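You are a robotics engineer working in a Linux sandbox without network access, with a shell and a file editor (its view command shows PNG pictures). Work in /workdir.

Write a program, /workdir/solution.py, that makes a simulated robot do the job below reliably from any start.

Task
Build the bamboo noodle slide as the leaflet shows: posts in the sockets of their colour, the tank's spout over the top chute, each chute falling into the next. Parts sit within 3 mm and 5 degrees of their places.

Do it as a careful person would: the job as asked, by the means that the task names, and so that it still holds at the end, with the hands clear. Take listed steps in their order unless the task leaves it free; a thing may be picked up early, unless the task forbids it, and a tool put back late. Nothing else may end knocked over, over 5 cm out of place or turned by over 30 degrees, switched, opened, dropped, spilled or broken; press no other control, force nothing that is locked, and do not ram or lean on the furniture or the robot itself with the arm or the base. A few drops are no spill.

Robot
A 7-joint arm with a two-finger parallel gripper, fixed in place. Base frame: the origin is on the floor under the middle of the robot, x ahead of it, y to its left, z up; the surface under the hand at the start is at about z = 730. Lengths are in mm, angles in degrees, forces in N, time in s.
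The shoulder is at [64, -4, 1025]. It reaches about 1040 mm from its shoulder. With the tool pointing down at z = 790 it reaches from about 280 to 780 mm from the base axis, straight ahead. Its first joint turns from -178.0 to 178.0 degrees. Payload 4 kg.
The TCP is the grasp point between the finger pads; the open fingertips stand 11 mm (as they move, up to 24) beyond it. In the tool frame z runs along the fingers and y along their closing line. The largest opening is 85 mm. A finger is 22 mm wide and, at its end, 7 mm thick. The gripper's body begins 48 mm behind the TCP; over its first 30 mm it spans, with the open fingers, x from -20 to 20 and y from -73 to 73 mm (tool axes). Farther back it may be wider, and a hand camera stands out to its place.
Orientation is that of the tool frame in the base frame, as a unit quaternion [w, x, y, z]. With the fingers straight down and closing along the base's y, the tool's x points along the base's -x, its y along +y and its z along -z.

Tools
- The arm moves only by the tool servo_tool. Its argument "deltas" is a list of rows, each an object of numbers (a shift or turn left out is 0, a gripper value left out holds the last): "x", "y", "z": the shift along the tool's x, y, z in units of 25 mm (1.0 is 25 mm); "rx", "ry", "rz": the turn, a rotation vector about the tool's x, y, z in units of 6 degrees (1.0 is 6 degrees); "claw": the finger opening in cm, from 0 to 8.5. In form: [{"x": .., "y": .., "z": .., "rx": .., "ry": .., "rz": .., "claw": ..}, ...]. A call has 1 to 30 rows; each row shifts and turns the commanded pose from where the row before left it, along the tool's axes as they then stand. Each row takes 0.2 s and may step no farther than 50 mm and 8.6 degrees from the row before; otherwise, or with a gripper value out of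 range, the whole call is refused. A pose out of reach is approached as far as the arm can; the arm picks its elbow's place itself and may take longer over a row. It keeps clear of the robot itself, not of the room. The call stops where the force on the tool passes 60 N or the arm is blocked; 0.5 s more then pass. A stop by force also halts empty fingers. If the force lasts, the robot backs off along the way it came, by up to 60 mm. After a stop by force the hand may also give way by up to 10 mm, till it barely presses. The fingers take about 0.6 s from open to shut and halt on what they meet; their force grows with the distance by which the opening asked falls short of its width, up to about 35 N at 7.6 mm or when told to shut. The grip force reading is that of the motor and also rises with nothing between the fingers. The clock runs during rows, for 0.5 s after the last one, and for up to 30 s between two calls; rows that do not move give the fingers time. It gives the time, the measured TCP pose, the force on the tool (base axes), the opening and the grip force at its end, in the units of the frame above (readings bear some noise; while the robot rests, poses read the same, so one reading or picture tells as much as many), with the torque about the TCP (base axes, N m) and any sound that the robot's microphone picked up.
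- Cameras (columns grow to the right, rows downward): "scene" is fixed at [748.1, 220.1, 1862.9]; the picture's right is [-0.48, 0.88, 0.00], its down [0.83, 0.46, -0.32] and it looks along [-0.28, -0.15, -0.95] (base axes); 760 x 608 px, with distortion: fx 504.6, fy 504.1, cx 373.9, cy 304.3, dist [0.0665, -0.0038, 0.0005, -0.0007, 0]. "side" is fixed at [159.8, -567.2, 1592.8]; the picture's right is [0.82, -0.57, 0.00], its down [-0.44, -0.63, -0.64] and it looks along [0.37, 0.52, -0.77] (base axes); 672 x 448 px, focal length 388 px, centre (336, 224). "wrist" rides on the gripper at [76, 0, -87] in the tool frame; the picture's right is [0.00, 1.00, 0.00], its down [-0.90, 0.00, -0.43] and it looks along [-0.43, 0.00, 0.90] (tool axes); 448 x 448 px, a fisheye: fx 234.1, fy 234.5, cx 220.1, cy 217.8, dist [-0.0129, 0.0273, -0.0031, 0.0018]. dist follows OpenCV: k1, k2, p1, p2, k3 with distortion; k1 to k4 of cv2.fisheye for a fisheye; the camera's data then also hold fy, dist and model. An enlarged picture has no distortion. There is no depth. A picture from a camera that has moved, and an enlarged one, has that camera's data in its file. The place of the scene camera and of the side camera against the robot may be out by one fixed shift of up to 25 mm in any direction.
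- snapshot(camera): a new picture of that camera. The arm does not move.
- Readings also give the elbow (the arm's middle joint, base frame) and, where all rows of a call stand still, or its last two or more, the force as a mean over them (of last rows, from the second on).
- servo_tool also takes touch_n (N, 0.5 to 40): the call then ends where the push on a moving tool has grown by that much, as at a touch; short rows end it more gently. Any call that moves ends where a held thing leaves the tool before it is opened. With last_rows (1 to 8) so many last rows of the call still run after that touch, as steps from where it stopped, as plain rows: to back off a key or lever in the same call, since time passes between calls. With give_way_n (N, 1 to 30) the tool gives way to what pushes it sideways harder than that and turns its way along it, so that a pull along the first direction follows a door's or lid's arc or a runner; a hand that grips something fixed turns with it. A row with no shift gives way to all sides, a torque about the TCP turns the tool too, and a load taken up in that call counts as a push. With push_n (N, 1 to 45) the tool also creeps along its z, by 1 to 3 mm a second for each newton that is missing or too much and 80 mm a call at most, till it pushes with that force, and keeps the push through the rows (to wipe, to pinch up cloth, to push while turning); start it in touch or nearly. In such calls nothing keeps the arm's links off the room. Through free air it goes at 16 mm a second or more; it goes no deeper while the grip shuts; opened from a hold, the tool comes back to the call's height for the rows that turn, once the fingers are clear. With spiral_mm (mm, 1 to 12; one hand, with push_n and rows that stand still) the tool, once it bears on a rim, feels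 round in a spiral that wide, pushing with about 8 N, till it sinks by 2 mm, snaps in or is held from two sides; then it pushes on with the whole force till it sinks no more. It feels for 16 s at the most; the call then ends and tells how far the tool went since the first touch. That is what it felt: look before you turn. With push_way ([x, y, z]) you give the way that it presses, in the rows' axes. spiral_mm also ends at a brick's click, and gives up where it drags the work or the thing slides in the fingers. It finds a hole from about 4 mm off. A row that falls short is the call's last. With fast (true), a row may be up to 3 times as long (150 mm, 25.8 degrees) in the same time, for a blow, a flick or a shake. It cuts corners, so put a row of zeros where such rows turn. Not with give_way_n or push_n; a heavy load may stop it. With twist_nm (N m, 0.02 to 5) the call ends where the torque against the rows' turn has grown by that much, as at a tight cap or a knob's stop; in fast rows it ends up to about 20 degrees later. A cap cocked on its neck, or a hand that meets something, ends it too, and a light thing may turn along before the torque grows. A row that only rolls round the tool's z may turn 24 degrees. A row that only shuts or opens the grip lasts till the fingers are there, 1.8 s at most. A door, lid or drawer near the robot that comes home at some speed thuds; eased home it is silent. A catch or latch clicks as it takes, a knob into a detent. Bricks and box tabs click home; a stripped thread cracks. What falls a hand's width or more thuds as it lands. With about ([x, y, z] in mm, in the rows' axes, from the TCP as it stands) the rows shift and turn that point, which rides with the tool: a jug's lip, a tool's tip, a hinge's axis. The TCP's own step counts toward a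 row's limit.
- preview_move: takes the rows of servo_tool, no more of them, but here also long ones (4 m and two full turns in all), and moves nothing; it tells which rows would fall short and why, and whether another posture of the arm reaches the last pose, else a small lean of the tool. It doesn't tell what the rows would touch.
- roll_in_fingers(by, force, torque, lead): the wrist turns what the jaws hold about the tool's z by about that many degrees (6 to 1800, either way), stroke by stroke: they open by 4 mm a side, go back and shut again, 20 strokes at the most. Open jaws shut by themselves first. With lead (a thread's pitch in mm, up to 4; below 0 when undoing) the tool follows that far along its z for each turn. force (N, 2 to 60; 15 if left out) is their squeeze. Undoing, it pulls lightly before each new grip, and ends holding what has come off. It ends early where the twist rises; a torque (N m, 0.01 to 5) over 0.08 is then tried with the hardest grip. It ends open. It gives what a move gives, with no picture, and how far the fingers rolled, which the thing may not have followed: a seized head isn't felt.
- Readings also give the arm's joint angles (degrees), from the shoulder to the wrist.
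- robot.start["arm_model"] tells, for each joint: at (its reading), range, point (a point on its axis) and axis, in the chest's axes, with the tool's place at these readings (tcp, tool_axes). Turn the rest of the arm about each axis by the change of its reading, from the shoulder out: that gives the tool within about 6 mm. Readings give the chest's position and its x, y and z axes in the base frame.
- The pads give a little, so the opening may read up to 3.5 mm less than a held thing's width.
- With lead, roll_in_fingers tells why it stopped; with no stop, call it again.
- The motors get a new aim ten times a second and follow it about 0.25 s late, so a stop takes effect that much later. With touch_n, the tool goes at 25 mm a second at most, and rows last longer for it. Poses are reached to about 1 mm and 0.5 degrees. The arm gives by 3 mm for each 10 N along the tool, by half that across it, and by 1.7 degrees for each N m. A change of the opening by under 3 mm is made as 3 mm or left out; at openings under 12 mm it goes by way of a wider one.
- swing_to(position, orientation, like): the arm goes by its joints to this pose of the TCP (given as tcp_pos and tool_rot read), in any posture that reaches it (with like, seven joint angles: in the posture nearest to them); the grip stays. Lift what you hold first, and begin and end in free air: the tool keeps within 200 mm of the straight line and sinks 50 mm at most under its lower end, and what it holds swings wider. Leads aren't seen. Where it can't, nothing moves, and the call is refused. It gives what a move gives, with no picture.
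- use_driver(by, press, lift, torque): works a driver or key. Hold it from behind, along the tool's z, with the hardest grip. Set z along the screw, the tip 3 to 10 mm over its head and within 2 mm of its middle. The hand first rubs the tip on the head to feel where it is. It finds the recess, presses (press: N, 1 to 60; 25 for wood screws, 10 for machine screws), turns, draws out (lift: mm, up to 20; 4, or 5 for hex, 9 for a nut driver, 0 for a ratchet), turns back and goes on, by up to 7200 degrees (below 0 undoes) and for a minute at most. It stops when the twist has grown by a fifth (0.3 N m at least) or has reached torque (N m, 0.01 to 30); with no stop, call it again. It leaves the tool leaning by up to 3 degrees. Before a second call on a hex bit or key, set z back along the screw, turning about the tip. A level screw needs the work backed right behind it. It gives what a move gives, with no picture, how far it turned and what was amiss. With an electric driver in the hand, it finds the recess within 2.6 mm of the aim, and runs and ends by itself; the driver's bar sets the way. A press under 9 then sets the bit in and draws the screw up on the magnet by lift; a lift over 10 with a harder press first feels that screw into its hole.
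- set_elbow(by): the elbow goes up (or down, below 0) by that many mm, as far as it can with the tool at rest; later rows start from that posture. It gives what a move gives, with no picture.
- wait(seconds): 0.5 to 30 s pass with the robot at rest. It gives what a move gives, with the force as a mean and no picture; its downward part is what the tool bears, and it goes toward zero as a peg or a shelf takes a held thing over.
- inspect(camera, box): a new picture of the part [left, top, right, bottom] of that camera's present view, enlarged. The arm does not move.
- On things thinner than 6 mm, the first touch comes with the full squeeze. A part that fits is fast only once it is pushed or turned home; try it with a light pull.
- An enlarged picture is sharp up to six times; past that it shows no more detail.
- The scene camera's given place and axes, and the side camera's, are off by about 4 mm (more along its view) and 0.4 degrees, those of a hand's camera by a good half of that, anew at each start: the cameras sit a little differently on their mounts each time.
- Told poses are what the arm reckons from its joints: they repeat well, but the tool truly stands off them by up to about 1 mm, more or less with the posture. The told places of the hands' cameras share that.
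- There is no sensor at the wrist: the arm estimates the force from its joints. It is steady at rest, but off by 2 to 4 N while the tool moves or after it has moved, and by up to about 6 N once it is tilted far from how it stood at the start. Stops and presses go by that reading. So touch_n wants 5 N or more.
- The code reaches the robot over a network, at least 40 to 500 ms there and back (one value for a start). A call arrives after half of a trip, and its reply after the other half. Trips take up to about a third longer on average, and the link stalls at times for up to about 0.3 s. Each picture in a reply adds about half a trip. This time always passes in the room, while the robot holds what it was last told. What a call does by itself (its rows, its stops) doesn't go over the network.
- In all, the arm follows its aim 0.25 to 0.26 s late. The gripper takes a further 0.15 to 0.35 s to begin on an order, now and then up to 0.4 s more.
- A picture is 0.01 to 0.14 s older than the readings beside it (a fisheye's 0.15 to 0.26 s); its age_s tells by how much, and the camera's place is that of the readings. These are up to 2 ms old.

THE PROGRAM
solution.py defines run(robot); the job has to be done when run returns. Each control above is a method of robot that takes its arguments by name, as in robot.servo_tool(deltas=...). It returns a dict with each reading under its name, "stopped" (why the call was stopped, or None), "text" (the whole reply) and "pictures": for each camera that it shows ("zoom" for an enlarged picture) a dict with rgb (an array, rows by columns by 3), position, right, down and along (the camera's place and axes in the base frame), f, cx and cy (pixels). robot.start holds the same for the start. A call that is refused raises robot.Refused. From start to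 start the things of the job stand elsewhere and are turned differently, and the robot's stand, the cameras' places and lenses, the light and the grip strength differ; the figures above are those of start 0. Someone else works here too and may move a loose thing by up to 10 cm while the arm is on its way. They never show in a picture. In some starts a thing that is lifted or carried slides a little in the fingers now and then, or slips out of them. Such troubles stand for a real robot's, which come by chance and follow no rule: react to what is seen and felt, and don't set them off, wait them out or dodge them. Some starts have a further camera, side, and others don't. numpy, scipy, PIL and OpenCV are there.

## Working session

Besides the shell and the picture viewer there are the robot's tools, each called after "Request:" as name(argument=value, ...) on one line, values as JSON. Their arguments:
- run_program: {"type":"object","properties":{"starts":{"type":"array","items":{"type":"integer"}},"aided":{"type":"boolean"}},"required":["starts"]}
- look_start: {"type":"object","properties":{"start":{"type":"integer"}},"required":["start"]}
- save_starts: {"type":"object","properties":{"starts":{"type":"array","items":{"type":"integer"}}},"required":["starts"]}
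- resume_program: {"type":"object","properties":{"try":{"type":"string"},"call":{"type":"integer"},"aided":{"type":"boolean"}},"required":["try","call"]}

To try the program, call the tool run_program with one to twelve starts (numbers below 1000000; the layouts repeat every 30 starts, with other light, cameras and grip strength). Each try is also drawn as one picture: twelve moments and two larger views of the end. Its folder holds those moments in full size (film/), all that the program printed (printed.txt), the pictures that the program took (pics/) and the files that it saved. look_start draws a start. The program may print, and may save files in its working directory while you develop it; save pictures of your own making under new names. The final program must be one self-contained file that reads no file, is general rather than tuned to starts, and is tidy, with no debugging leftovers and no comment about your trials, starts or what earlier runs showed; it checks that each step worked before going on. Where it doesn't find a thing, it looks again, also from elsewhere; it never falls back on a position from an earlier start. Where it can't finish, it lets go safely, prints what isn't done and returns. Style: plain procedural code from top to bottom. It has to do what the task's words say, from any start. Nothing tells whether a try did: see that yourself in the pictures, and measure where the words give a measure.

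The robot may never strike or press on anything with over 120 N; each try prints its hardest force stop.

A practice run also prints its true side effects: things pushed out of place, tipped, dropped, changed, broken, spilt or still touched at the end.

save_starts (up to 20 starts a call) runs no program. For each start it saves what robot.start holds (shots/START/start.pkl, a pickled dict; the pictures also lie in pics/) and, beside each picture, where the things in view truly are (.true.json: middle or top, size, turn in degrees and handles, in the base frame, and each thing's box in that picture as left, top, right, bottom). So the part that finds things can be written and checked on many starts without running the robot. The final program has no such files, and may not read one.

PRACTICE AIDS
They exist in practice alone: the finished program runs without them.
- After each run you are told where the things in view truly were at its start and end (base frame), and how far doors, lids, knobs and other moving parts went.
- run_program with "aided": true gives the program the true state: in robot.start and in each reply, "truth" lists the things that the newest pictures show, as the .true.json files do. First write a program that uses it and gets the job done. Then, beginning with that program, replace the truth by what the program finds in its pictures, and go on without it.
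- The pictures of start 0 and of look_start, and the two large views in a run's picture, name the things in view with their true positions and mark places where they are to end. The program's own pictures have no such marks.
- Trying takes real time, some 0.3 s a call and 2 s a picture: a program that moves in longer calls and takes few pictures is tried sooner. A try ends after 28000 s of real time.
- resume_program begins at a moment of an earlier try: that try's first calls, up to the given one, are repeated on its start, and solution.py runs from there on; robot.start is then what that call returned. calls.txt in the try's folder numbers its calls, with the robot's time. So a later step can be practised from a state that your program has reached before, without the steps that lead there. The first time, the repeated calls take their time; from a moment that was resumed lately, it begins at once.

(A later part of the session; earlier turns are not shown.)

View /workdir/runs/021_start46/film.png

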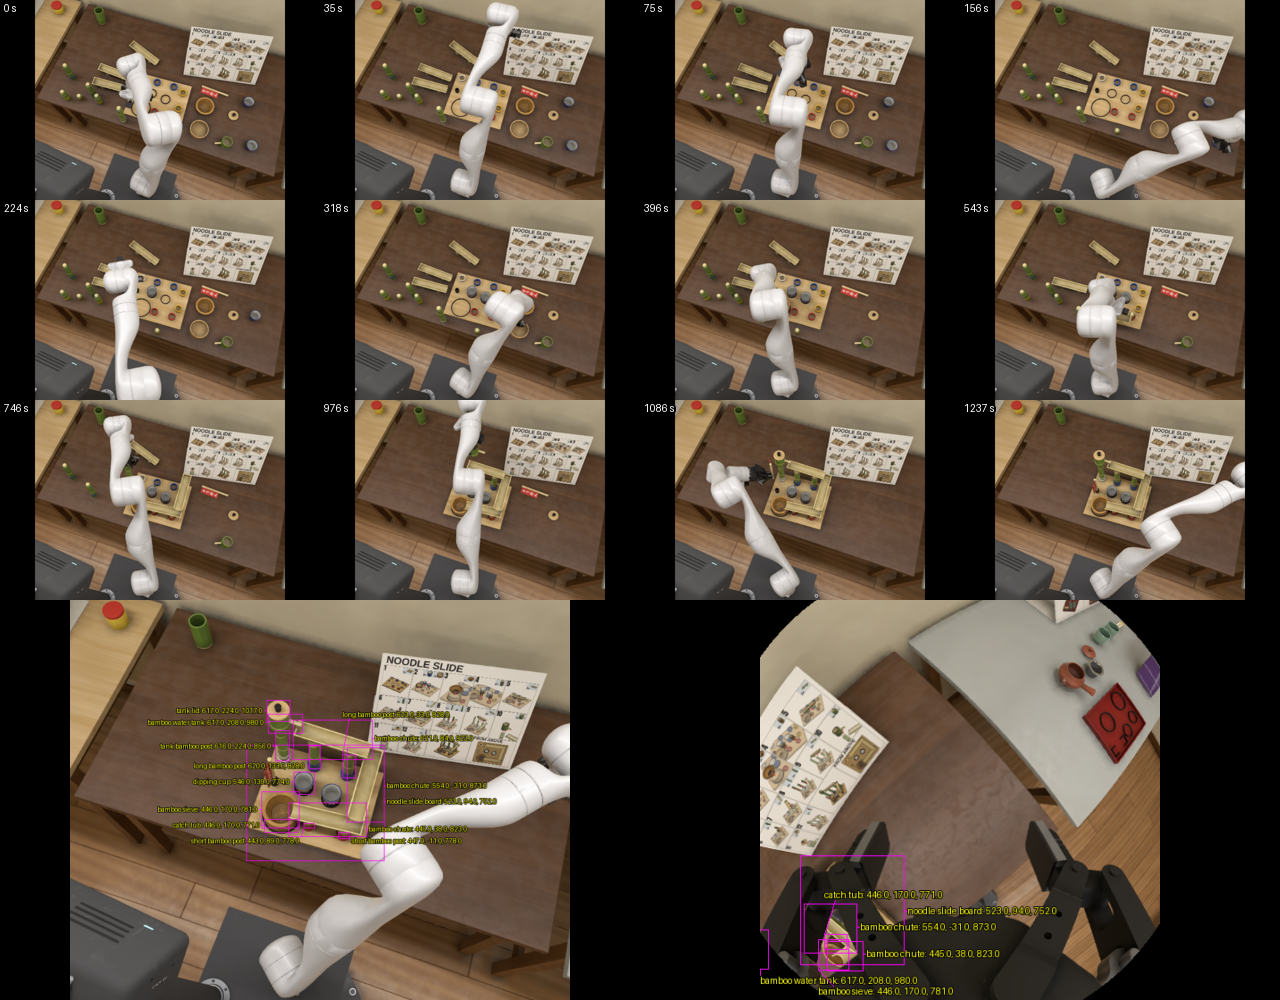

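```bash
cd /workdir && ls && cat mk.sh && wc -l src/*.py
```

```text
ba.py
ba2.py
base.py
e1.py
lg.py
m2.py
m3.py
m4.py
m5.py
m6.py
m7.py
meas.py
mk.sh
mock.py
mont.py
off.py
pics
runs
shots
solution.py
src
src_014
src_017
src_018
src_020
start0
sub.py
t_carry.py
t_close.py
t_crop.py
t_f2.py
t_fallen.py
t_fit.py
t_flag.py
t_held.py
t_kin.py
t_leaf.py
t_leaf2.py
t_mask.py
t_mos.py
t_n.py
t_plan.py
t_prof.py
t_rec.py
t_route.py
t_scores.py
t_search.py
t_sv.py
t_w.py
#!/bin/bash
cd /workdir
python - "$@" <<'P'
import glob,sys
s=''.join(open(f).read() for f in sorted(glob.glob('src/[a-z]_*.py')))
s=s.rstrip('\n')+'\n'
for f in sys.argv[1:]: s+=open(f'src/dev_{f}.py').read()
open('solution.py','w').write(s)
compile(s,'solution.py','exec')
P
   64 src/a_head.py
  213 src/b_models.py
  109 src/c_arm.py
  164 src/d_vision.py
   30 src/dev_exp.py
   83 src/dev_hooks.py
   33 src/dev_sieve.py
   21 src/dev_survey.py
  123 src/e_search.py
  331 src/f_plan.py
  241 src/g_look.py
  242 src/h_task.py
 1654 total
```

```bash
cd /workdir && cat src/a_head.py src/b_models.py src/c_arm.py
```

```text
"""Build the bamboo noodle slide.

Every part has a coloured surface model. The models are fitted to edges in the hand camera's
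pictures, on the table, in the fingers and in place; they also serve to plan clear grasps and paths.
Lengths are in mm, angles in degrees, and poses are 4 x 4 matrices in the base frame.
"""
from functools import lru_cache
from itertools import product
from types import SimpleNamespace

import cv2
import numpy as np
from numpy.linalg import inv, norm
from scipy.spatial import ConvexHull, cKDTree
from scipy.spatial.transform import Rotation

TABLE = 730.0


# ---------------------------------------------------------------- poses

def shift(x=0.0, y=0.0, z=0.0):
    pose = np.eye(4)
    pose[:3, 3] = x, y, z
    return pose


def turn(axis, degrees):
    i, j = {"x": (1, 2), "y": (2, 0), "z": (0, 1)}[axis]
    cos, sin = np.cos(np.radians(degrees)), np.sin(np.radians(degrees))
    pose = np.eye(4)
    pose[i, i], pose[i, j], pose[j, i], pose[j, j] = cos, -sin, sin, cos
    return pose


def from_vector(vector):
    """The pose of a shift and a rotation vector."""
    pose = shift(*vector[:3])
    pose[:3, :3] = cv2.Rodrigues(np.radians(np.asarray(vector[3:], float)))[0]
    return pose


def to_vector(pose):
    return np.r_[pose[:3, 3], Rotation.from_matrix(pose[:3, :3]).as_rotvec(degrees=True)]


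def apply(pose, points):
    return points @ pose[:3, :3].T + pose[:3, 3]


def apart(first, second):
    """The distance and the angle between two poses."""
    vector = to_vector(inv(first) @ second)
    return norm(vector[:3]), norm(vector[3:])


def unit(vectors):
    return vectors / (norm(vectors, axis=-1, keepdims=True) + 1e-9)


def angle(sine, cosine):
    return np.degrees(np.arctan2(sine, cosine))


# ---------------------------------------------------------------- models of the parts and the hand

COLOURS = {
    "table": (110, 80, 68), "wood": (238, 198, 132), "pale": (245, 220, 155), "green": (112, 142, 58),
    "red": (205, 70, 58), "yellow": (235, 178, 48), "blue": (72, 95, 170), "white": (232, 222, 202),
    "black": (52, 44, 42), "orange": (220, 155, 80), "lining": (190, 165, 105), "china": (190, 180, 165),
    "wicker": (150, 100, 35), "staves": (205, 155, 95), "hollow": (110, 95, 60),
}
# The posts by their colour: the height of the shoulder under the peg, and the sockets on the board.
POSTS = {"red": (45, [(102, -80), (2, -80)]), "yellow": (95, [(125, 75), (125, -25)]),
         "blue": (145, [(-35, 98), (65, 98)]), "white": (200, [(-127, 98)])}
CUP_RINGS, TUB_RING, FLAG_SOCKET = [(-45, 25), (40, 12)], (-79, -75), (-130, 15)
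BOARD_TOP, PEG = 20, 12
CHUTE_RIM = shift(z=45.6) @ turn("y", 6)


def lathe(profile, pose=np.eye(4), sectors=28, arc=360):
    """Faces turned from (radius, height, colour up to the next point), listed up the outside."""
    around = np.radians(np.linspace(0, arc, sectors + 1))
    rings = [apply(pose, np.c_[r * np.cos(around), r * np.sin(around), np.full(sectors + 1, z)])
             for r, z, *_ in profile]
    return [(np.array([low[k], low[k + 1], high[k + 1], high[k]]), point[2])
            for point, low, high in zip(profile, rings, rings[1:]) for k in range(sectors)]


def block(low, high, colour, pose=np.eye(4)):
    corners = apply(pose, np.array([[x, y, z] for x in (low[0], high[0]) for y in (low[1], high[1])
                                    for z in (low[2], high[2])], float))
    sides = [0, 1, 3, 2], [4, 6, 7, 5], [0, 4, 5, 1], [2, 3, 7, 6], [0, 2, 6, 4], [1, 5, 7, 3]
    return [(corners[side], colour) for side in sides]


def peg_hole(colour):
    return [(0, PEG, "black"), (10.3, PEG, "black"), (10.3, 1.5, colour), (11.8, 0, colour)]


def board_faces():
    faces = block((-164.1, -134, 0), (164.1, 134, BOARD_TOP), "wood")
    for colour, (_, sockets) in POSTS.items():
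        wall = [(20.4, 0, colour), (20.4, 17.2, colour), (16.9, 17.2, colour), (15.4, 15.7, colour), (15.4, 0)]
        for socket in sockets:
            faces += lathe(wall, shift(*socket, BOARD_TOP))
    for ring, radius in zip([*CUP_RINGS, TUB_RING], (25.7, 25.7, 52.6)):
        bead = [(radius + out, z, "black") for out, z in ((2.3, 0), (2.3, 3.3), (1, 4.7), (-1, 4.7), (-2.3, 3.3), (-2.3, 0))]
        faces += lathe(bead, shift(*ring, BOARD_TOP), 36)
    return faces + lathe([(11.8, 0, "black"), (11.8, 23.5, "black"), (6.7, 23.5, "black"), (6.7, 0)], shift(*FLAG_SOCKET, BOARD_TOP))


def post_faces(colour):
    shoulder = POSTS[colour][0]
    profile = [(0, 0, "green"), (13.5, 0, "green"), (15, 1.5, "green"), (15, 22.5, colour), (15, 35.2, "green")]
    for node in range(75, shoulder - 10, 75):
        profile += [(15, node - 1.2, "pale"), (16, node, "pale"), (15, node + 1.2, "green")]
    return lathe(profile + [(15, shoulder, "green"), (10, shoulder, "pale"), (10, shoulder + PEG - 1.5, "pale"),
                            (8.5, shoulder + PEG, "pale"), (0, shoulder + PEG)])


def chute_faces():
    """The open end lies toward +x, and the feet stand on z = 0."""
    along = CHUTE_RIM @ turn("y", 90) @ turn("z", -90)
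    pipe = [(19.5, -100, "pale"), (23.2, -100, "green"), (23.2, 0, "green"), (23.2, 100, "pale"), (19.5, 100, "lining"),
            (19.5, 0, "lining"), (19.5, -100)]
    end_wall = [(0, -99.5, "pale"), (19.5, -99.5, "pale"), (19.5, -95, "lining"), (0, -95)]
    faces = lathe(pipe, along, 14, 180) + lathe(end_wall, along, 14, 180)
    for low, high in ((-100, 19.5), (100, 23.2)), ((-100, -23.2), (100, -19.5)), ((-99.5, -19.5), (-95, 19.5)):
        faces += block((*low, -0.1), (*high, 0), "pale", CHUTE_RIM)[-1:]
    for x, height in (-50, 32), (50, 22):
        faces += lathe([*peg_hole("lining"), (17, 0, "lining"), (17, height)], shift(x), 20)
    return faces


def faces_of(kind):
    """The faces of a kind of thing, upright, with the middle of its underside at the origin."""
    if kind in POSTS:
        return post_faces(kind)
    if kind == "board":
        return board_faces()
    if kind == "chute":
        return chute_faces()
    if kind == "cup":
        return lathe([(0, 0, "blue"), (21.3, 0, "blue"), (27.8, 48, "blue"), (25, 48, "china"), (20, 5, "china"), (0, 5)])
    if kind == "tub":
        return lathe([(0, 0, "staves"), (49.7, 0, "staves"), (49.7, 41.5, "wood"), (45.3, 41.5, "staves"),
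                      (45.3, 5, "staves"), (0, 5)], sectors=36)
    if kind == "sieve":
        return lathe([(0, 0, "orange"), (30, 0, "orange"), (44, 28, "orange"), (52, 28, "orange"), (52, 32, "orange"),
                      (42, 32, "wicker"), (28, 2.5, "wicker"), (0, 2.5)], sectors=36)
    if kind == "tank":
        return lathe([*peg_hole("green"), (27, 0, "green"), (27, 14.3, "pale"), (27.7, 15.5, "pale"),
                      (27, 16.7, "green"), (27, 60, "green"), (23, 60, "hollow"), (23, 20, "hollow"), (0, 20)]
                     ) + lathe([(5, 0, "pale"), (5, 36, "pale"), (0, 36)], shift(25, 0, 27) @ turn("y", 93), 16)
    if kind == "lid":
        return lathe([(0, 0, "wood"), (22.4, 0, "wood"), (22.4, 7, "wood"), (27.9, 7, "wood"), (27.9, 12, "wood"),
                      (8.6, 12, "black"), (8.6, 28, "black"), (0, 28)])
    if kind == "flag":
        pole = [(0, 0, "pale"), (4.8, 0, "pale"), (6, 1.2, "pale"), (6, 160, "pale"), (0, 160)]
        return lathe(pole, sectors=16) + block((5, -1, 54), (40.3, 1, 155), "red")
    sheet = block((0, -210, 0), (1, 210, 312), "white", turn("y", 28.5))
    return sheet + block((2, -210, 0), (185, 210, 1), "china")  # the leaflet, leaning back over its foot


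def features(rgb):
    """Brightness and two hues on a log scale, so that steps in them don't depend on the light."""
    mix = np.array([[0.2, 0.2, 0.2], [1, -1, 0], [0.4, 0.4, -0.8]], np.float32)
    return np.log(np.asarray(rgb, np.float32) + 12) @ mix.T


def surface(faces):
    quads = np.array([quad for quad, _ in faces])
    normals = unit(np.cross(quads[:, 2] - quads[:, 0], quads[:, 3] - quads[:, 1]))
    return SimpleNamespace(quads=quads, normals=normals, colours=np.array([COLOURS[name] for _, name in faces], float))


@lru_cache(None)
def model(kind):
    """A surface with points along its edges, for the pictures, and points all over it, for clearance."""
    shape = surface(faces_of(kind))
    edges, cloud = {}, []
    for face, quad in enumerate(shape.quads):
        for ends in zip(quad.round(3), np.roll(quad, -1, 0).round(3)):
            edges.setdefault(tuple(sorted(map(tuple, ends))), []).append(face)
        a, b, c, d = quad
        across = np.linspace(0, 1, 2 + int(max(norm(b - a), norm(c - d)) / 9))[:, None, None]
        up = np.linspace(0, 1, 2 + int(norm(d - a) / 9))[:, None]
        cloud.append(((a + across * (b - a)) * (1 - up) + (d + across * (c - d)) * up).reshape(-1, 3))
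    samples = []
    for ends, (first, *others) in edges.items():
        start, run = np.array(ends[0]), np.subtract(ends[1], ends[0])
        second = others[0] if others else first
        crisp = (not others or shape.normals[first] @ shape.normals[second] < 0.85
                 or (shape.colours[first] != shape.colours[second]).any())
        count = int(np.ceil(norm(run) / 6))
        samples += [(start + run * (k + 0.5) / count, unit(run), (first, second), crisp) for k in range(count)]
    shape.points, shape.tangents, shape.sides, shape.crisp = map(np.array, zip(*samples))
    cloud = np.vstack(cloud)
    shape.cloud = cloud[np.unique((cloud / 3).round(), axis=0, return_index=True)[1]]
    shape.tree = cKDTree(shape.cloud)
    shape.low, shape.high = cloud.min(0), cloud.max(0)
    shape.middle, shape.radius = (shape.low + shape.high) / 2, norm(shape.high - shape.low) / 2
    return shape


def fingertip(gap):
    """How far the fingertips stand beyond the TCP."""
    return np.sqrt(57.5 ** 2 - (gap / 2 - 5.5) ** 2) - 33


def finger_faces(gap, tool):
    """The fingers and their links, as far as they hide things from the hand camera."""
    side, tip = gap / 2, fingertip(gap)
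    faces = block((-20, -40, -95), (20, 40, -55), "black", tool)
    for half in tool, tool @ turn("z", 180):
        inner = half @ shift(0, 12.7, -78) @ turn("x", -angle(side - 5.5, tip + 33))
        outer = half @ shift(0, side + 22, tip - 53) @ turn("x", 45 - side * 0.85)
        faces += block((-11, side + 0.8, tip - 38), (11, side + 9, tip), "black", half)
        faces += block((-8, side + 7, tip - 45), (8, side + 16, tip - 4), "black", half)
        faces += block((-19.5, -6, 0), (19.5, 9, 63), "black", inner) + block((-14, -8, -70), (14, 8, 8), "black", outer)
    return faces


def hand_boxes(gap):
    """The low and high corners of boxes round the hand, in the tool frame."""
    side, tip = gap / 2, fingertip(gap)
    finger = [((-11, side, tip - 38), (11, side + 7.5, tip)), ((-11, side + 7, tip - 38), (11, side + 13, tip - 6)),
              ((-14, side, tip - 45), (14, side + 20, tip - 30)), ((-19.5, side, tip - 62), (19.5, side + 31, tip - 42))]
    finger += [((x0, -y1, z0), (x1, -y0, z1)) for (x0, y0, z0), (x1, y1, z1) in finger]
    links = 63 + gap / 8.5
    return np.array(finger + [
        ((-19.5, -links, -95), (19.5, links, -48)), ((-32, -43, -110), (32, 43, -78)),
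        ((-40, -28, -310), (40, 28, -95)), ((-28, -40, -310), (28, 40, -95)), ((-55, -18, -122), (-30, 18, -85)),
        ((30, -17, -125), (102, 17, -76)), ((30, -46, -170), (82, 46, -138))])


# ---------------------------------------------------------------- the leaflet

def leaflet_steps():
    """The parts in the leaflet's order: kind, pose on the board, and the numbers of the steps they rest on."""
    listed = []

    def add(kind, pose, on=()):
        listed.append(SimpleNamespace(kind=kind, pose=shift(z=BOARD_TOP) @ pose, on=on))
        return len(listed) - 1

    for ring in CUP_RINGS:
        add("cup", shift(*ring))
    add("sieve", shift(*TUB_RING, 14), [add("tub", shift(*TUB_RING))])
    for colour in "red", "yellow", "blue":
        if colour == "blue":
            tank_post = add("white", shift(*POSTS["white"][1][0]))
        height, (high, low) = POSTS[colour][0], np.array(POSTS[colour][1])
        posts = [add(colour, shift(*socket)) for socket in (high, low)]
        add("chute", shift(*(high + low) / 2, height) @ turn("z", angle(*(low - high)[::-1])), posts)
    tank = shift(*POSTS["white"][1][0], POSTS["white"][0])
    add("lid", tank @ shift(z=53), [add("tank", tank, [tank_post])])
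    add("flag", shift(*FLAG_SOCKET) @ turn("z", -90))
    return listed


STEPS = leaflet_steps()


def placed(cell, number):
    return next((part for part in cell.things if part.step == number), None)


def loose_parts(cell):
    return [part for part in cell.things if part.step is None and part.kind not in ("board", "leaflet")]


def open_steps(cell):
    return [number for number in range(len(STEPS)) if not placed(cell, number)]


# ---------------------------------------------------------------- the arm

SHOULDER = np.array([60.0, 0.0, 1024.8])
UPPER_ARM, FOREARM, HAND = 420.7, 314.3, 309.4
# Joints 1, 2 and 4 to 7; joint 3 stays at zero, with the elbow up.
JOINT_LOW = np.array([-120, -60, 14, -150, 12, -170])
JOINT_HIGH = np.array([120, 110, 141, 150, 113, 170])
DOWN = turn("y", 180)
CAMERA = shift(76, 0, -87) @ turn("y", -25.47) @ turn("z", 90)


def tool_at(joints):
    j1, j2, j4, j5, j6, j7 = joints
    return (shift(*SHOULDER) @ turn("z", j1) @ turn("y", j2) @ shift(z=UPPER_ARM) @ turn("y", j4)
            @ shift(z=FOREARM) @ turn("z", -j5) @ turn("y", j6) @ turn("z", 180 - j7) @ shift(z=HAND))


def joints_at(tool):
    """The joint angles for a tool pose, with the arm stretched where it is out of reach."""
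    wrist = tool[:3, 3] - HAND * tool[:3, 2] - SHOULDER
    bend = np.arccos(np.clip((wrist @ wrist - UPPER_ARM ** 2 - FOREARM ** 2) / (2 * UPPER_ARM * FOREARM), -1, 1))
    j1, j4 = angle(wrist[1], wrist[0]), np.degrees(bend)
    j2 = angle(norm(wrist[:2]), wrist[2]) - angle(FOREARM * np.sin(bend), UPPER_ARM + FOREARM * np.cos(bend))
    rest = (turn("z", j1) @ turn("y", j2 + j4)).T[:3, :3] @ tool[:3, :3]
    return np.array([j1, j2, j4, angle(-rest[1, 2], rest[0, 2]), angle(norm(rest[:2, 2]), rest[2, 2]),
                     angle(rest[2, 1], rest[2, 0])])


def joint_room(tool):
    """Degrees left to the nearest joint limit; below zero where the pose can't be had."""
    joints = joints_at(tool)
    return min((joints - JOINT_LOW).min(), (JOINT_HIGH - joints).min())


def note(cell, reply):
    """Keep the readings of a reply."""
    w, x, y, z = reply["tool_rot"]
    cell.tool = shift(*reply["tcp_pos"])
    cell.tool[:3, :3] = Rotation.from_quat([x, y, z, w]).as_matrix()
    cell.gap = reply["finger_gap"]
    cell.force = np.array(reply["force"], float)
    cell.elbow_turn = reply["joint angles"][2]
    return reply


def pause(cell, seconds=0.5):
    """Let the arm come to rest, and go on from where it stands."""
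    note(cell, cell.robot.wait(seconds=seconds))
    cell.aim = cell.tool


def set_gap(cell, gap):
    note(cell, cell.robot.servo_tool(deltas=[{"claw": float(np.clip(gap, 0, 85)) / 10}]))


def straight(start, end):
    """A leg of a path: the tool pose as a function of the share done."""
    vector = to_vector(inv(start) @ end)
    return lambda share: start @ from_vector(share * vector)


def by_joints(start, end):
    first, last = joints_at(start), joints_at(end)
    return lambda share: tool_at(first + share * (last - first))


def steps(leg, step):
    """Poses along a leg, at most a step apart, with half steps at the ends."""
    shares = np.linspace(0, 1, 13)
    poses = [leg(share) for share in shares]
    spans = [apart(a, b) for a, b in zip(poses, poses[1:])]
    done = np.cumsum([0] + [max(length / step, degrees / 7.5, 1e-6) for length, degrees in spans])
    marks = np.cumsum([0.5] + [1] * int(done[-1]) + [0.5])
    return [leg(share) for share in np.interp(marks / marks[-1] * done[-1], done, shares)]


def follow(cell, poses, **options):
    """Send the tool through the poses. Tells whether it got to the last without a stop."""
    for first in range(0, len(poses), 30):
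        rows = []
        for pose in poses[first:first + 30]:
            row = to_vector(inv(cell.aim) @ pose) / [25, 25, 25, 6, 6, 6]
            rows.append(dict(zip(("x", "y", "z", "rx", "ry", "rz"), row.tolist())))
            cell.aim = pose
        if note(cell, cell.robot.servo_tool(deltas=rows, **options))["stopped"]:
            cell.aim = cell.tool
            return False
    return True


def move(cell, pose, step=40, **options):
    return follow(cell, steps(straight(cell.aim, pose), step), **options)


def swing(cell, pose):
    """Go to a pose by the joints, which also brings the elbow upright. Tells whether it got there without a stop."""
    x, y, z, w = Rotation.from_matrix(pose[:3, :3]).as_quat().tolist()
    like = np.insert(joints_at(pose), 2, 0).tolist()
    stopped = note(cell, cell.robot.swing_to(position=pose[:3, 3].tolist(), orientation=[w, x, y, z], like=like))["stopped"]
    cell.aim = cell.tool if stopped else pose
    return not stopped


def looking_down(azimuth, radius, height):
    """The tool pose that holds the camera at this place round the shoulder, looking straight down."""
    camera = shift(*SHOULDER[:2], TABLE + height) @ turn("z", azimuth) @ shift(radius) @ turn("x", 180) @ turn("z", 90)
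    return camera @ inv(CAMERA)
```

```bash
cd /workdir && cat src/d_vision.py src/e_search.py
```

```text
# ---------------------------------------------------------------- fitting the models to pictures

ON_TABLE = np.array([20, 20, 0.01, 0.001, 0.001, 20])  # how freely a thing at rest may shift and turn
STEP = 1.5  # px to either side of an edge at which its colours are read


def thing(kind, pose):
    return SimpleNamespace(kind=kind, pose=pose, step=None, score=0.0, edges=0)


def middle(part):
    return apply(part.pose, model(part.kind).middle)


def as_view(picture, tool, gap):
    told = shift(*picture["position"])
    left, _, right = np.linalg.svd(np.c_[picture["right"], picture["down"], picture["along"]])
    told[:3, :3] = left @ right
    return SimpleNamespace(image=features(cv2.GaussianBlur(picture["rgb"].astype(np.float32), (0, 0), 0.6)),
                           told=told, f=picture["f"], centre=np.array([picture["cx"], picture["cy"]]) - 0.5,
                           fingers=surface(finger_faces(gap, tool)))


def project(view, local):
    return local[..., :2] / np.maximum(local[..., 2:], 1) * view.f + view.centre


def in_picture(view, pixels, margin=0):
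    return ((pixels > margin) & (pixels < np.array(view.image.shape[1::-1]) - 1 - margin)).all(-1)


def sample(image, pixels):
    return cv2.remap(image, pixels.astype(np.float32), None, cv2.INTER_LINEAR, borderMode=cv2.BORDER_REPLICATE)


def cast(view, eye, shapes, pixels):
    """What the pixels should show, given (surface, pose) pairs: depth, colour and the pair's number."""
    low, high = pixels.min(0), pixels.max(0)
    found = []
    for number, (shape, pose) in enumerate(shapes):
        local = inv(eye) @ pose
        quads, normals = apply(local, shape.quads), shape.normals @ local[:3, :3].T
        offsets, flat = (quads[:, 0] * normals).sum(1), project(view, quads)
        keep = (offsets < 0) & (quads[..., 2].min(1) > 5) & (flat.min(1) < high).all(1) & (flat.max(1) > low).all(1)
        light = 0.7 + 0.3 * shape.normals[keep] @ pose[2, :3]
        found.append((flat[keep], normals[keep], offsets[keep], shape.colours[keep] * light[:, None],
                      np.full(keep.sum(), number)))
    flat, normals, offsets, colours, numbers = map(np.concatenate, zip(*found))
    (left, top), (right, bottom), (u, v) = flat.min(1).T, flat.max(1).T, pixels.T[..., None]
    ray, face = np.nonzero((u >= left) & (u <= right) & (v >= top) & (v <= bottom))
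    corners = flat[face] - pixels[ray, None]
    after = np.roll(corners, -1, 1)
    inside = (corners[..., 0] * after[..., 1] - corners[..., 1] * after[..., 0] < 1e-6).all(1)
    ray, face = ray[inside], face[inside]
    reach = offsets[face] / (((pixels[ray] - view.centre) / view.f * normals[face, :2]).sum(1) + normals[face, 2])
    order = np.argsort(-reach)
    ray, face = ray[order], face[order]
    depth, colour, number = np.full(len(pixels), 1e4), np.tile(COLOURS["table"], (len(pixels), 1)), np.full(len(pixels), -1)
    depth[ray], colour[ray], number[ray] = reach[order], colours[face], numbers[face]
    return depth, colour, number


def outline(cell, part, view):
    """The part's edges that the view should show: points, normals in the picture and colour steps."""
    shape, eye = model(part.kind), view.told @ cell.mount
    local = inv(eye) @ part.pose
    points, normals = apply(local, shape.points), shape.normals @ local[:3, :3].T
    facing = (normals[shape.sides] * points[:, None]).sum(2) < 0
    keep = facing.any(1) & (shape.crisp | ~facing.all(1)) & (points[:, 2] > 20) & in_picture(view, project(view, points), 4)
    if keep.sum() < 4:
        return None
    points, pixels = points[keep], project(view, points[keep])
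    run = unit(project(view, points + 0.1 * shape.tangents[keep] @ local[:3, :3].T) - pixels)
    across = np.c_[run[:, 1], -run[:, 0]]
    shapes, way = [(view.fingers, np.eye(4)), (shape, part.pose)], unit(middle(part) - eye[:3, 3])
    for other in cell.things:
        offset = middle(other) - eye[:3, 3]
        if other is not part and norm(np.cross(offset, way)) < model(other.kind).radius + 1.5 * shape.radius:
            shapes.append((model(other.kind), other.pose))
    depth, colour, number = cast(view, eye, shapes, np.vstack([pixels + STEP * across, pixels - STEP * across, pixels]))
    depth, colour, number = depth.reshape(3, -1), features(colour).reshape(3, -1, 3), number.reshape(3, -1)
    change = colour[0] - colour[1]
    keep = (depth[2] > points[:, 2] - 2) & (number != 0).all(0) & (number[:2] == 1).any(0) & (norm(change, axis=1) > 0.1)
    if keep.sum() < 4:
        return None
    return SimpleNamespace(points=apply(eye, points[keep]), pixels=pixels[keep], across=across[keep], change=change[keep])


def match(view, edges, reach):
    """Look across each edge for its colour step: how many px off it lies, and how like it is."""
    offsets = np.arange(-np.ceil(reach) - STEP - 0.5, np.ceil(reach) + STEP + 0.6, 0.5)
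    colours = sample(view.image, edges.pixels[:, None] + offsets[:, None] * edges.across[:, None])
    lag = int(4 * STEP)
    change, offsets = colours[:, lag:] - colours[:, :-lag], offsets[:-lag] + STEP
    size = norm(edges.change, axis=1)[:, None]
    response = (change * edges.change[:, None]).sum(2) / size
    likeness = np.clip(response / (0.4 * size + 0.04), 0, 1) * np.clip(2.5 * response / (norm(change, axis=2) + 1e-6) - 1, 0, 1)
    before, here, after = response[:, :-2], response[:, 1:-1], response[:, 2:]
    likeness = likeness[:, 1:-1] * (here >= before) * (here > after)
    peak = offsets[1:-1] + 0.25 * np.clip((before - after) / np.minimum(before - 2 * here + after, -1e-6), -1, 1)
    best = np.arange(len(size)), np.argmax(likeness * (1 + here / size).clip(1, 2) * np.exp(-0.5 * (peak / reach) ** 2), 1)
    return peak[best], likeness[best]


def sensitivity(view, eye, points, across, frame):
    """How many px each edge point moves across its edge for shifts and turns in the frame."""
    local = apply(inv(eye), points)
    slope = np.c_[across, -(across * local[:, :2]).sum(1) / local[:, 2]] * view.f / local[:, 2:]
    slope = slope @ eye[:3, :3].T @ frame[:3, :3]
    return np.c_[slope, np.radians(np.cross(apply(inv(frame), points), slope))]


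def fit(cell, part, views, spread=ON_TABLE, frame=None, doubt=6.0, mount_spread=np.full(6, 1e-4)):
    """Move the part's model onto its edges in the views, from up to about doubt mm off.

    The spreads say how freely the part, in the frame, and the camera on its mount may shift and
    turn. The part's score becomes the share of its edges that are found where they should be.
    """
    if frame is None:
        frame = shift(*middle(part))
    stiffness, total = 1 / np.r_[spread, mount_spread] ** 2, np.zeros(12)
    for narrowing in (1, 0.6, 0.3, 0.1, 0):
        seen = []
        for view in views:
            edges, eye = outline(cell, part, view), view.told @ cell.mount
            if edges:
                scale = view.f / norm(edges.points - eye[:3, 3], axis=1).mean()
                reach = np.hypot(1.5, 0.5 * scale) + narrowing * doubt * scale
                slopes = [sensitivity(view, eye, edges.points, edges.across, axes) for axes in (frame, eye)]
                seen.append((*match(view, edges, reach), np.c_[slopes[0], -slopes[1]], np.full(len(edges.points), reach)))
        if not seen:
            part.score = part.edges = 0
            return 0
        offsets, likeness, slopes, reach = map(np.concatenate, zip(*seen))
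        change = np.zeros(12)
        for softness in (0.8, 0.6, 0.4, 0.3, 0.3, 0.3):
            weights = likeness / (1 + ((offsets - slopes @ change) / (softness * reach)) ** 2) / reach ** 2
            change = np.linalg.solve(slopes.T * weights @ slopes + np.diag(stiffness),
                                     slopes.T * weights @ offsets - stiffness * total)
        total += change
        part.pose = frame @ from_vector(change[:6]) @ inv(frame) @ part.pose
        cell.mount = cell.mount @ from_vector(change[6:])
    found = likeness * np.exp(-0.5 * ((offsets - slopes @ change) / (0.87 * reach)) ** 2)
    part.edges, part.score = len(found), found.sum() / (len(found) + 10)
    return part.score


def fit_from(cell, part, views, starts, pivot=np.eye(4)):
    """Fit from each of several poses, given with their spreads in a frame on the part.

    The first pose is the likeliest, so another has to be seen well and to beat it clearly.
    """
    fits = []
    for part.pose, spread in starts:
        for doubt in min(8, 2.5 * max(spread[:3])), 2:
            fit(cell, part, views, np.array(spread), part.pose @ pivot, doubt)
        if not fits or part.score > 0.35 + 8 / (part.edges + 1):
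            fits.append((part.score * part.edges / (part.edges + 30) - 0.1 * bool(fits), part.pose, part.score, part.edges))
        if fits[0][2] > 0.5 and max(apart(starts[0][0], fits[0][1])) < 3:
            break
    _, part.pose, part.score, part.edges = max(fits, key=lambda option: option[0])
    return part.score


# ---------------------------------------------------------------- finding things on the table

GRID = 3.0
FOUND = 0.4  # the least score of a thing that is there
CORNER, FAR_CORNER = np.array([150.0, -800.0]), np.array([1050.0, 850.0])
ROUND = (*POSTS, "cup", "tub", "sieve", "lid")


def resting(kind, pose):
    """The pose, lowered or raised onto the table."""
    return shift(z=TABLE - apply(pose, model(kind).cloud)[:, 2].min()) @ pose


def rests(kind, fallen):
    """The ways in which a kind of thing may lie on the table."""
    if kind == "flag":
        return [turn("x", 90) @ turn("z", -8), turn("x", -90) @ turn("z", 8)]
    others = {"cup": [turn("y", 82.3), DOWN], "tank": [turn("y", 90) @ turn("z", roll) for roll in range(70, 300, 31)] + [DOWN],
              "chute": [turn("x", roll) @ turn("y", -6) for roll in (82.8, -82.8, 180)], **dict.fromkeys(POSTS, [turn("y", 90)])}
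    return [np.eye(4)] + others.get(kind, []) * fallen


def mosaic(cell, views, height):
    """The views laid together on a level plane, on which things of that height come out sharp."""
    x, y = np.meshgrid(*[np.arange(low, high, GRID, np.float32) for low, high in zip(CORNER, FAR_CORNER)])
    points = np.dstack([x, y, np.full_like(x, TABLE + height)])
    total, weights = features(COLOURS["table"]), 1
    for view in views:
        to_eye = inv(view.told @ cell.mount).astype(np.float32)
        free = np.pad(np.ones(np.array(view.image.shape[:2]) - 2, np.uint8), 1)
        for quad in project(view, apply(to_eye, view.fingers.quads)):
            cv2.fillConvexPoly(free, quad.astype(np.int32), 0)
        pixels = project(view, apply(to_eye, points))
        weight = sample(cv2.distanceTransform(free, cv2.DIST_L2, 3), pixels)[..., None] ** 2
        total, weights = total + weight * sample(view.image, pixels), weights + weight
    return total / weights


def top_view(kind, pose):
    """A picture of the thing from above, its outline with a rim of table, and the height that shows most."""
    shape, half = model(kind), int(model(kind).radius / GRID) + 3
    view = SimpleNamespace(f=4000 / GRID, centre=np.zeros(2))
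    eye = shift(z=TABLE + 4000) @ turn("x", 180)
    u, v = np.meshgrid(*[np.arange(-half, half + 1.0)] * 2)
    depth, colour, number = cast(view, eye, [(shape, pose)], np.c_[u.ravel(), -v.ravel()])
    picture = cv2.GaussianBlur(features(colour).reshape(*u.shape, 3), (0, 0), 0.7)
    mask = cv2.dilate((number == 0).reshape(u.shape).astype(np.float32), np.ones((5, 5)))
    return picture, mask, 4000 - np.percentile(depth[number == 0], 30)


def agreement(ground, picture, mask, yaw):
    """For each place on the ground, how well the picture fits there when turned by the yaw."""
    spin = cv2.getRotationMatrix2D((len(mask) // 2,) * 2, -float(yaw), 1)
    pattern, weight = cv2.warpAffine(picture, spin, mask.shape), cv2.warpAffine(mask, spin, mask.shape)
    weight /= weight.sum()
    pattern -= np.tensordot(weight, pattern)
    shared = sum(cv2.filter2D(ground[..., k], -1, pattern[..., k] * weight) for k in range(3))
    variety = cv2.filter2D((ground ** 2).sum(2), -1, weight) - (cv2.filter2D(ground, -1, weight) ** 2).sum(2)
    return 2 * shared / (np.tensordot(weight, pattern ** 2).sum() + variety)


def guesses(cell, kind, rest, level, views, count):
    """Things of a kind at the free places, at a level over the table, where its top view fits the views best."""
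    pose = shift(z=level) @ resting(kind, shift(*-apply(rest, model(kind).middle)) @ rest)
    picture, mask, height = top_view(kind, pose)
    ground = mosaic(cell, views, 0 if kind == "leaflet" else height)
    yaws, flips = np.arange(0, 360, 15 if len(mask) < 50 else 7.5), (0, 180)
    if kind == "leaflet":
        yaws, flips = np.arange(-45, 46, 3), (0,)  # it faces the robot, and only its front edge lies on the table
        mask[:, np.argmax(mask.any(0)) + 7:] = 0
        mask = cv2.dilate(mask, np.ones((13, 7)))
    elif kind in ROUND and abs(rest[2, 2]) > 0.99:
        yaws = flips = (0,)
    scores = [agreement(ground, picture, mask, yaw) for yaw in yaws]
    if kind in POSTS and rest[2, 2] > 0.99:  # under its top, a post is green at every height
        picture, mask, _ = top_view(kind, resting(kind, DOWN))
        scores[0] += np.mean([agreement(mosaic(cell, views, z), picture, mask, 0)
                              for z in np.linspace(5, POSTS[kind][0] - 20, 4)], 0) * height / 80
    best, which = np.max(scores, 0), np.argmax(scores, 0)
    rows, columns = np.nonzero(best == cv2.dilate(best, np.ones((11, 11))))
    options = []
    for k in np.argsort(-best[rows, columns]):
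        place = shift(*CORNER + GRID * np.array([columns[k], rows[k]])) @ turn("z", yaws[which[rows[k], columns[k]]])
        if beyond_table(cell, place[None, :2, 3]) < 120 and not crowded(cell, thing(kind, place @ pose)):
            options += [thing(kind, place @ turn("z", flip) @ pose) for flip in flips]
        if len(options) >= count * len(flips):
            break
    return options


def beyond_table(cell, points):
    """How far the points lie outside the part of the table that is known."""
    return 0 if cell.table is None else (points @ cell.table[:, :2].T + cell.table[:, 2]).max()


def crowded(cell, part):
    """Whether much of the part would lie on the surface of a thing that is known already."""
    points = apply(part.pose, model(part.kind).cloud[::5])
    points = points[points[:, 2] > points[:, 2].min() + 8]
    return any((model(other.kind).tree.query(apply(inv(other.pose), points), distance_upper_bound=6)[0] < 6).mean() > 0.15
               for other in cell.things)


def search(cell, kinds, views, spare=3, fallen=False, level=0):
    """Add the things of these kinds that the views show to the cell. Gives the kinds not found.

    With a level, they are looked for that far over the table, where they may lie askew on other things.
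    """
    options = [option for kind in dict.fromkeys(kinds) for rest in rests(kind, fallen)
               for option in guesses(cell, kind, rest, level, views, kinds.count(kind) + spare)]
    missing = list(kinds)
    for least in (0.6, 0.5, FOUND):  # the plain ones first, since they may hide some of the others
        for option in options:
            fit(cell, option, views, np.full(6, 10) if level else ON_TABLE, doubt=6 + model(option.kind).radius / 12)
        options.sort(key=lambda option: -option.score * option.edges / (option.edges + model(option.kind).radius))
        for option in options:
            if option.kind in missing and option.score > least and option.edges > 80 and not crowded(cell, option):
                cell.things.append(option)
                missing.remove(option.kind)
        options = [option for option in options if option.kind in missing and option.score > 0.2 and not crowded(cell, option)]
    return missing
```

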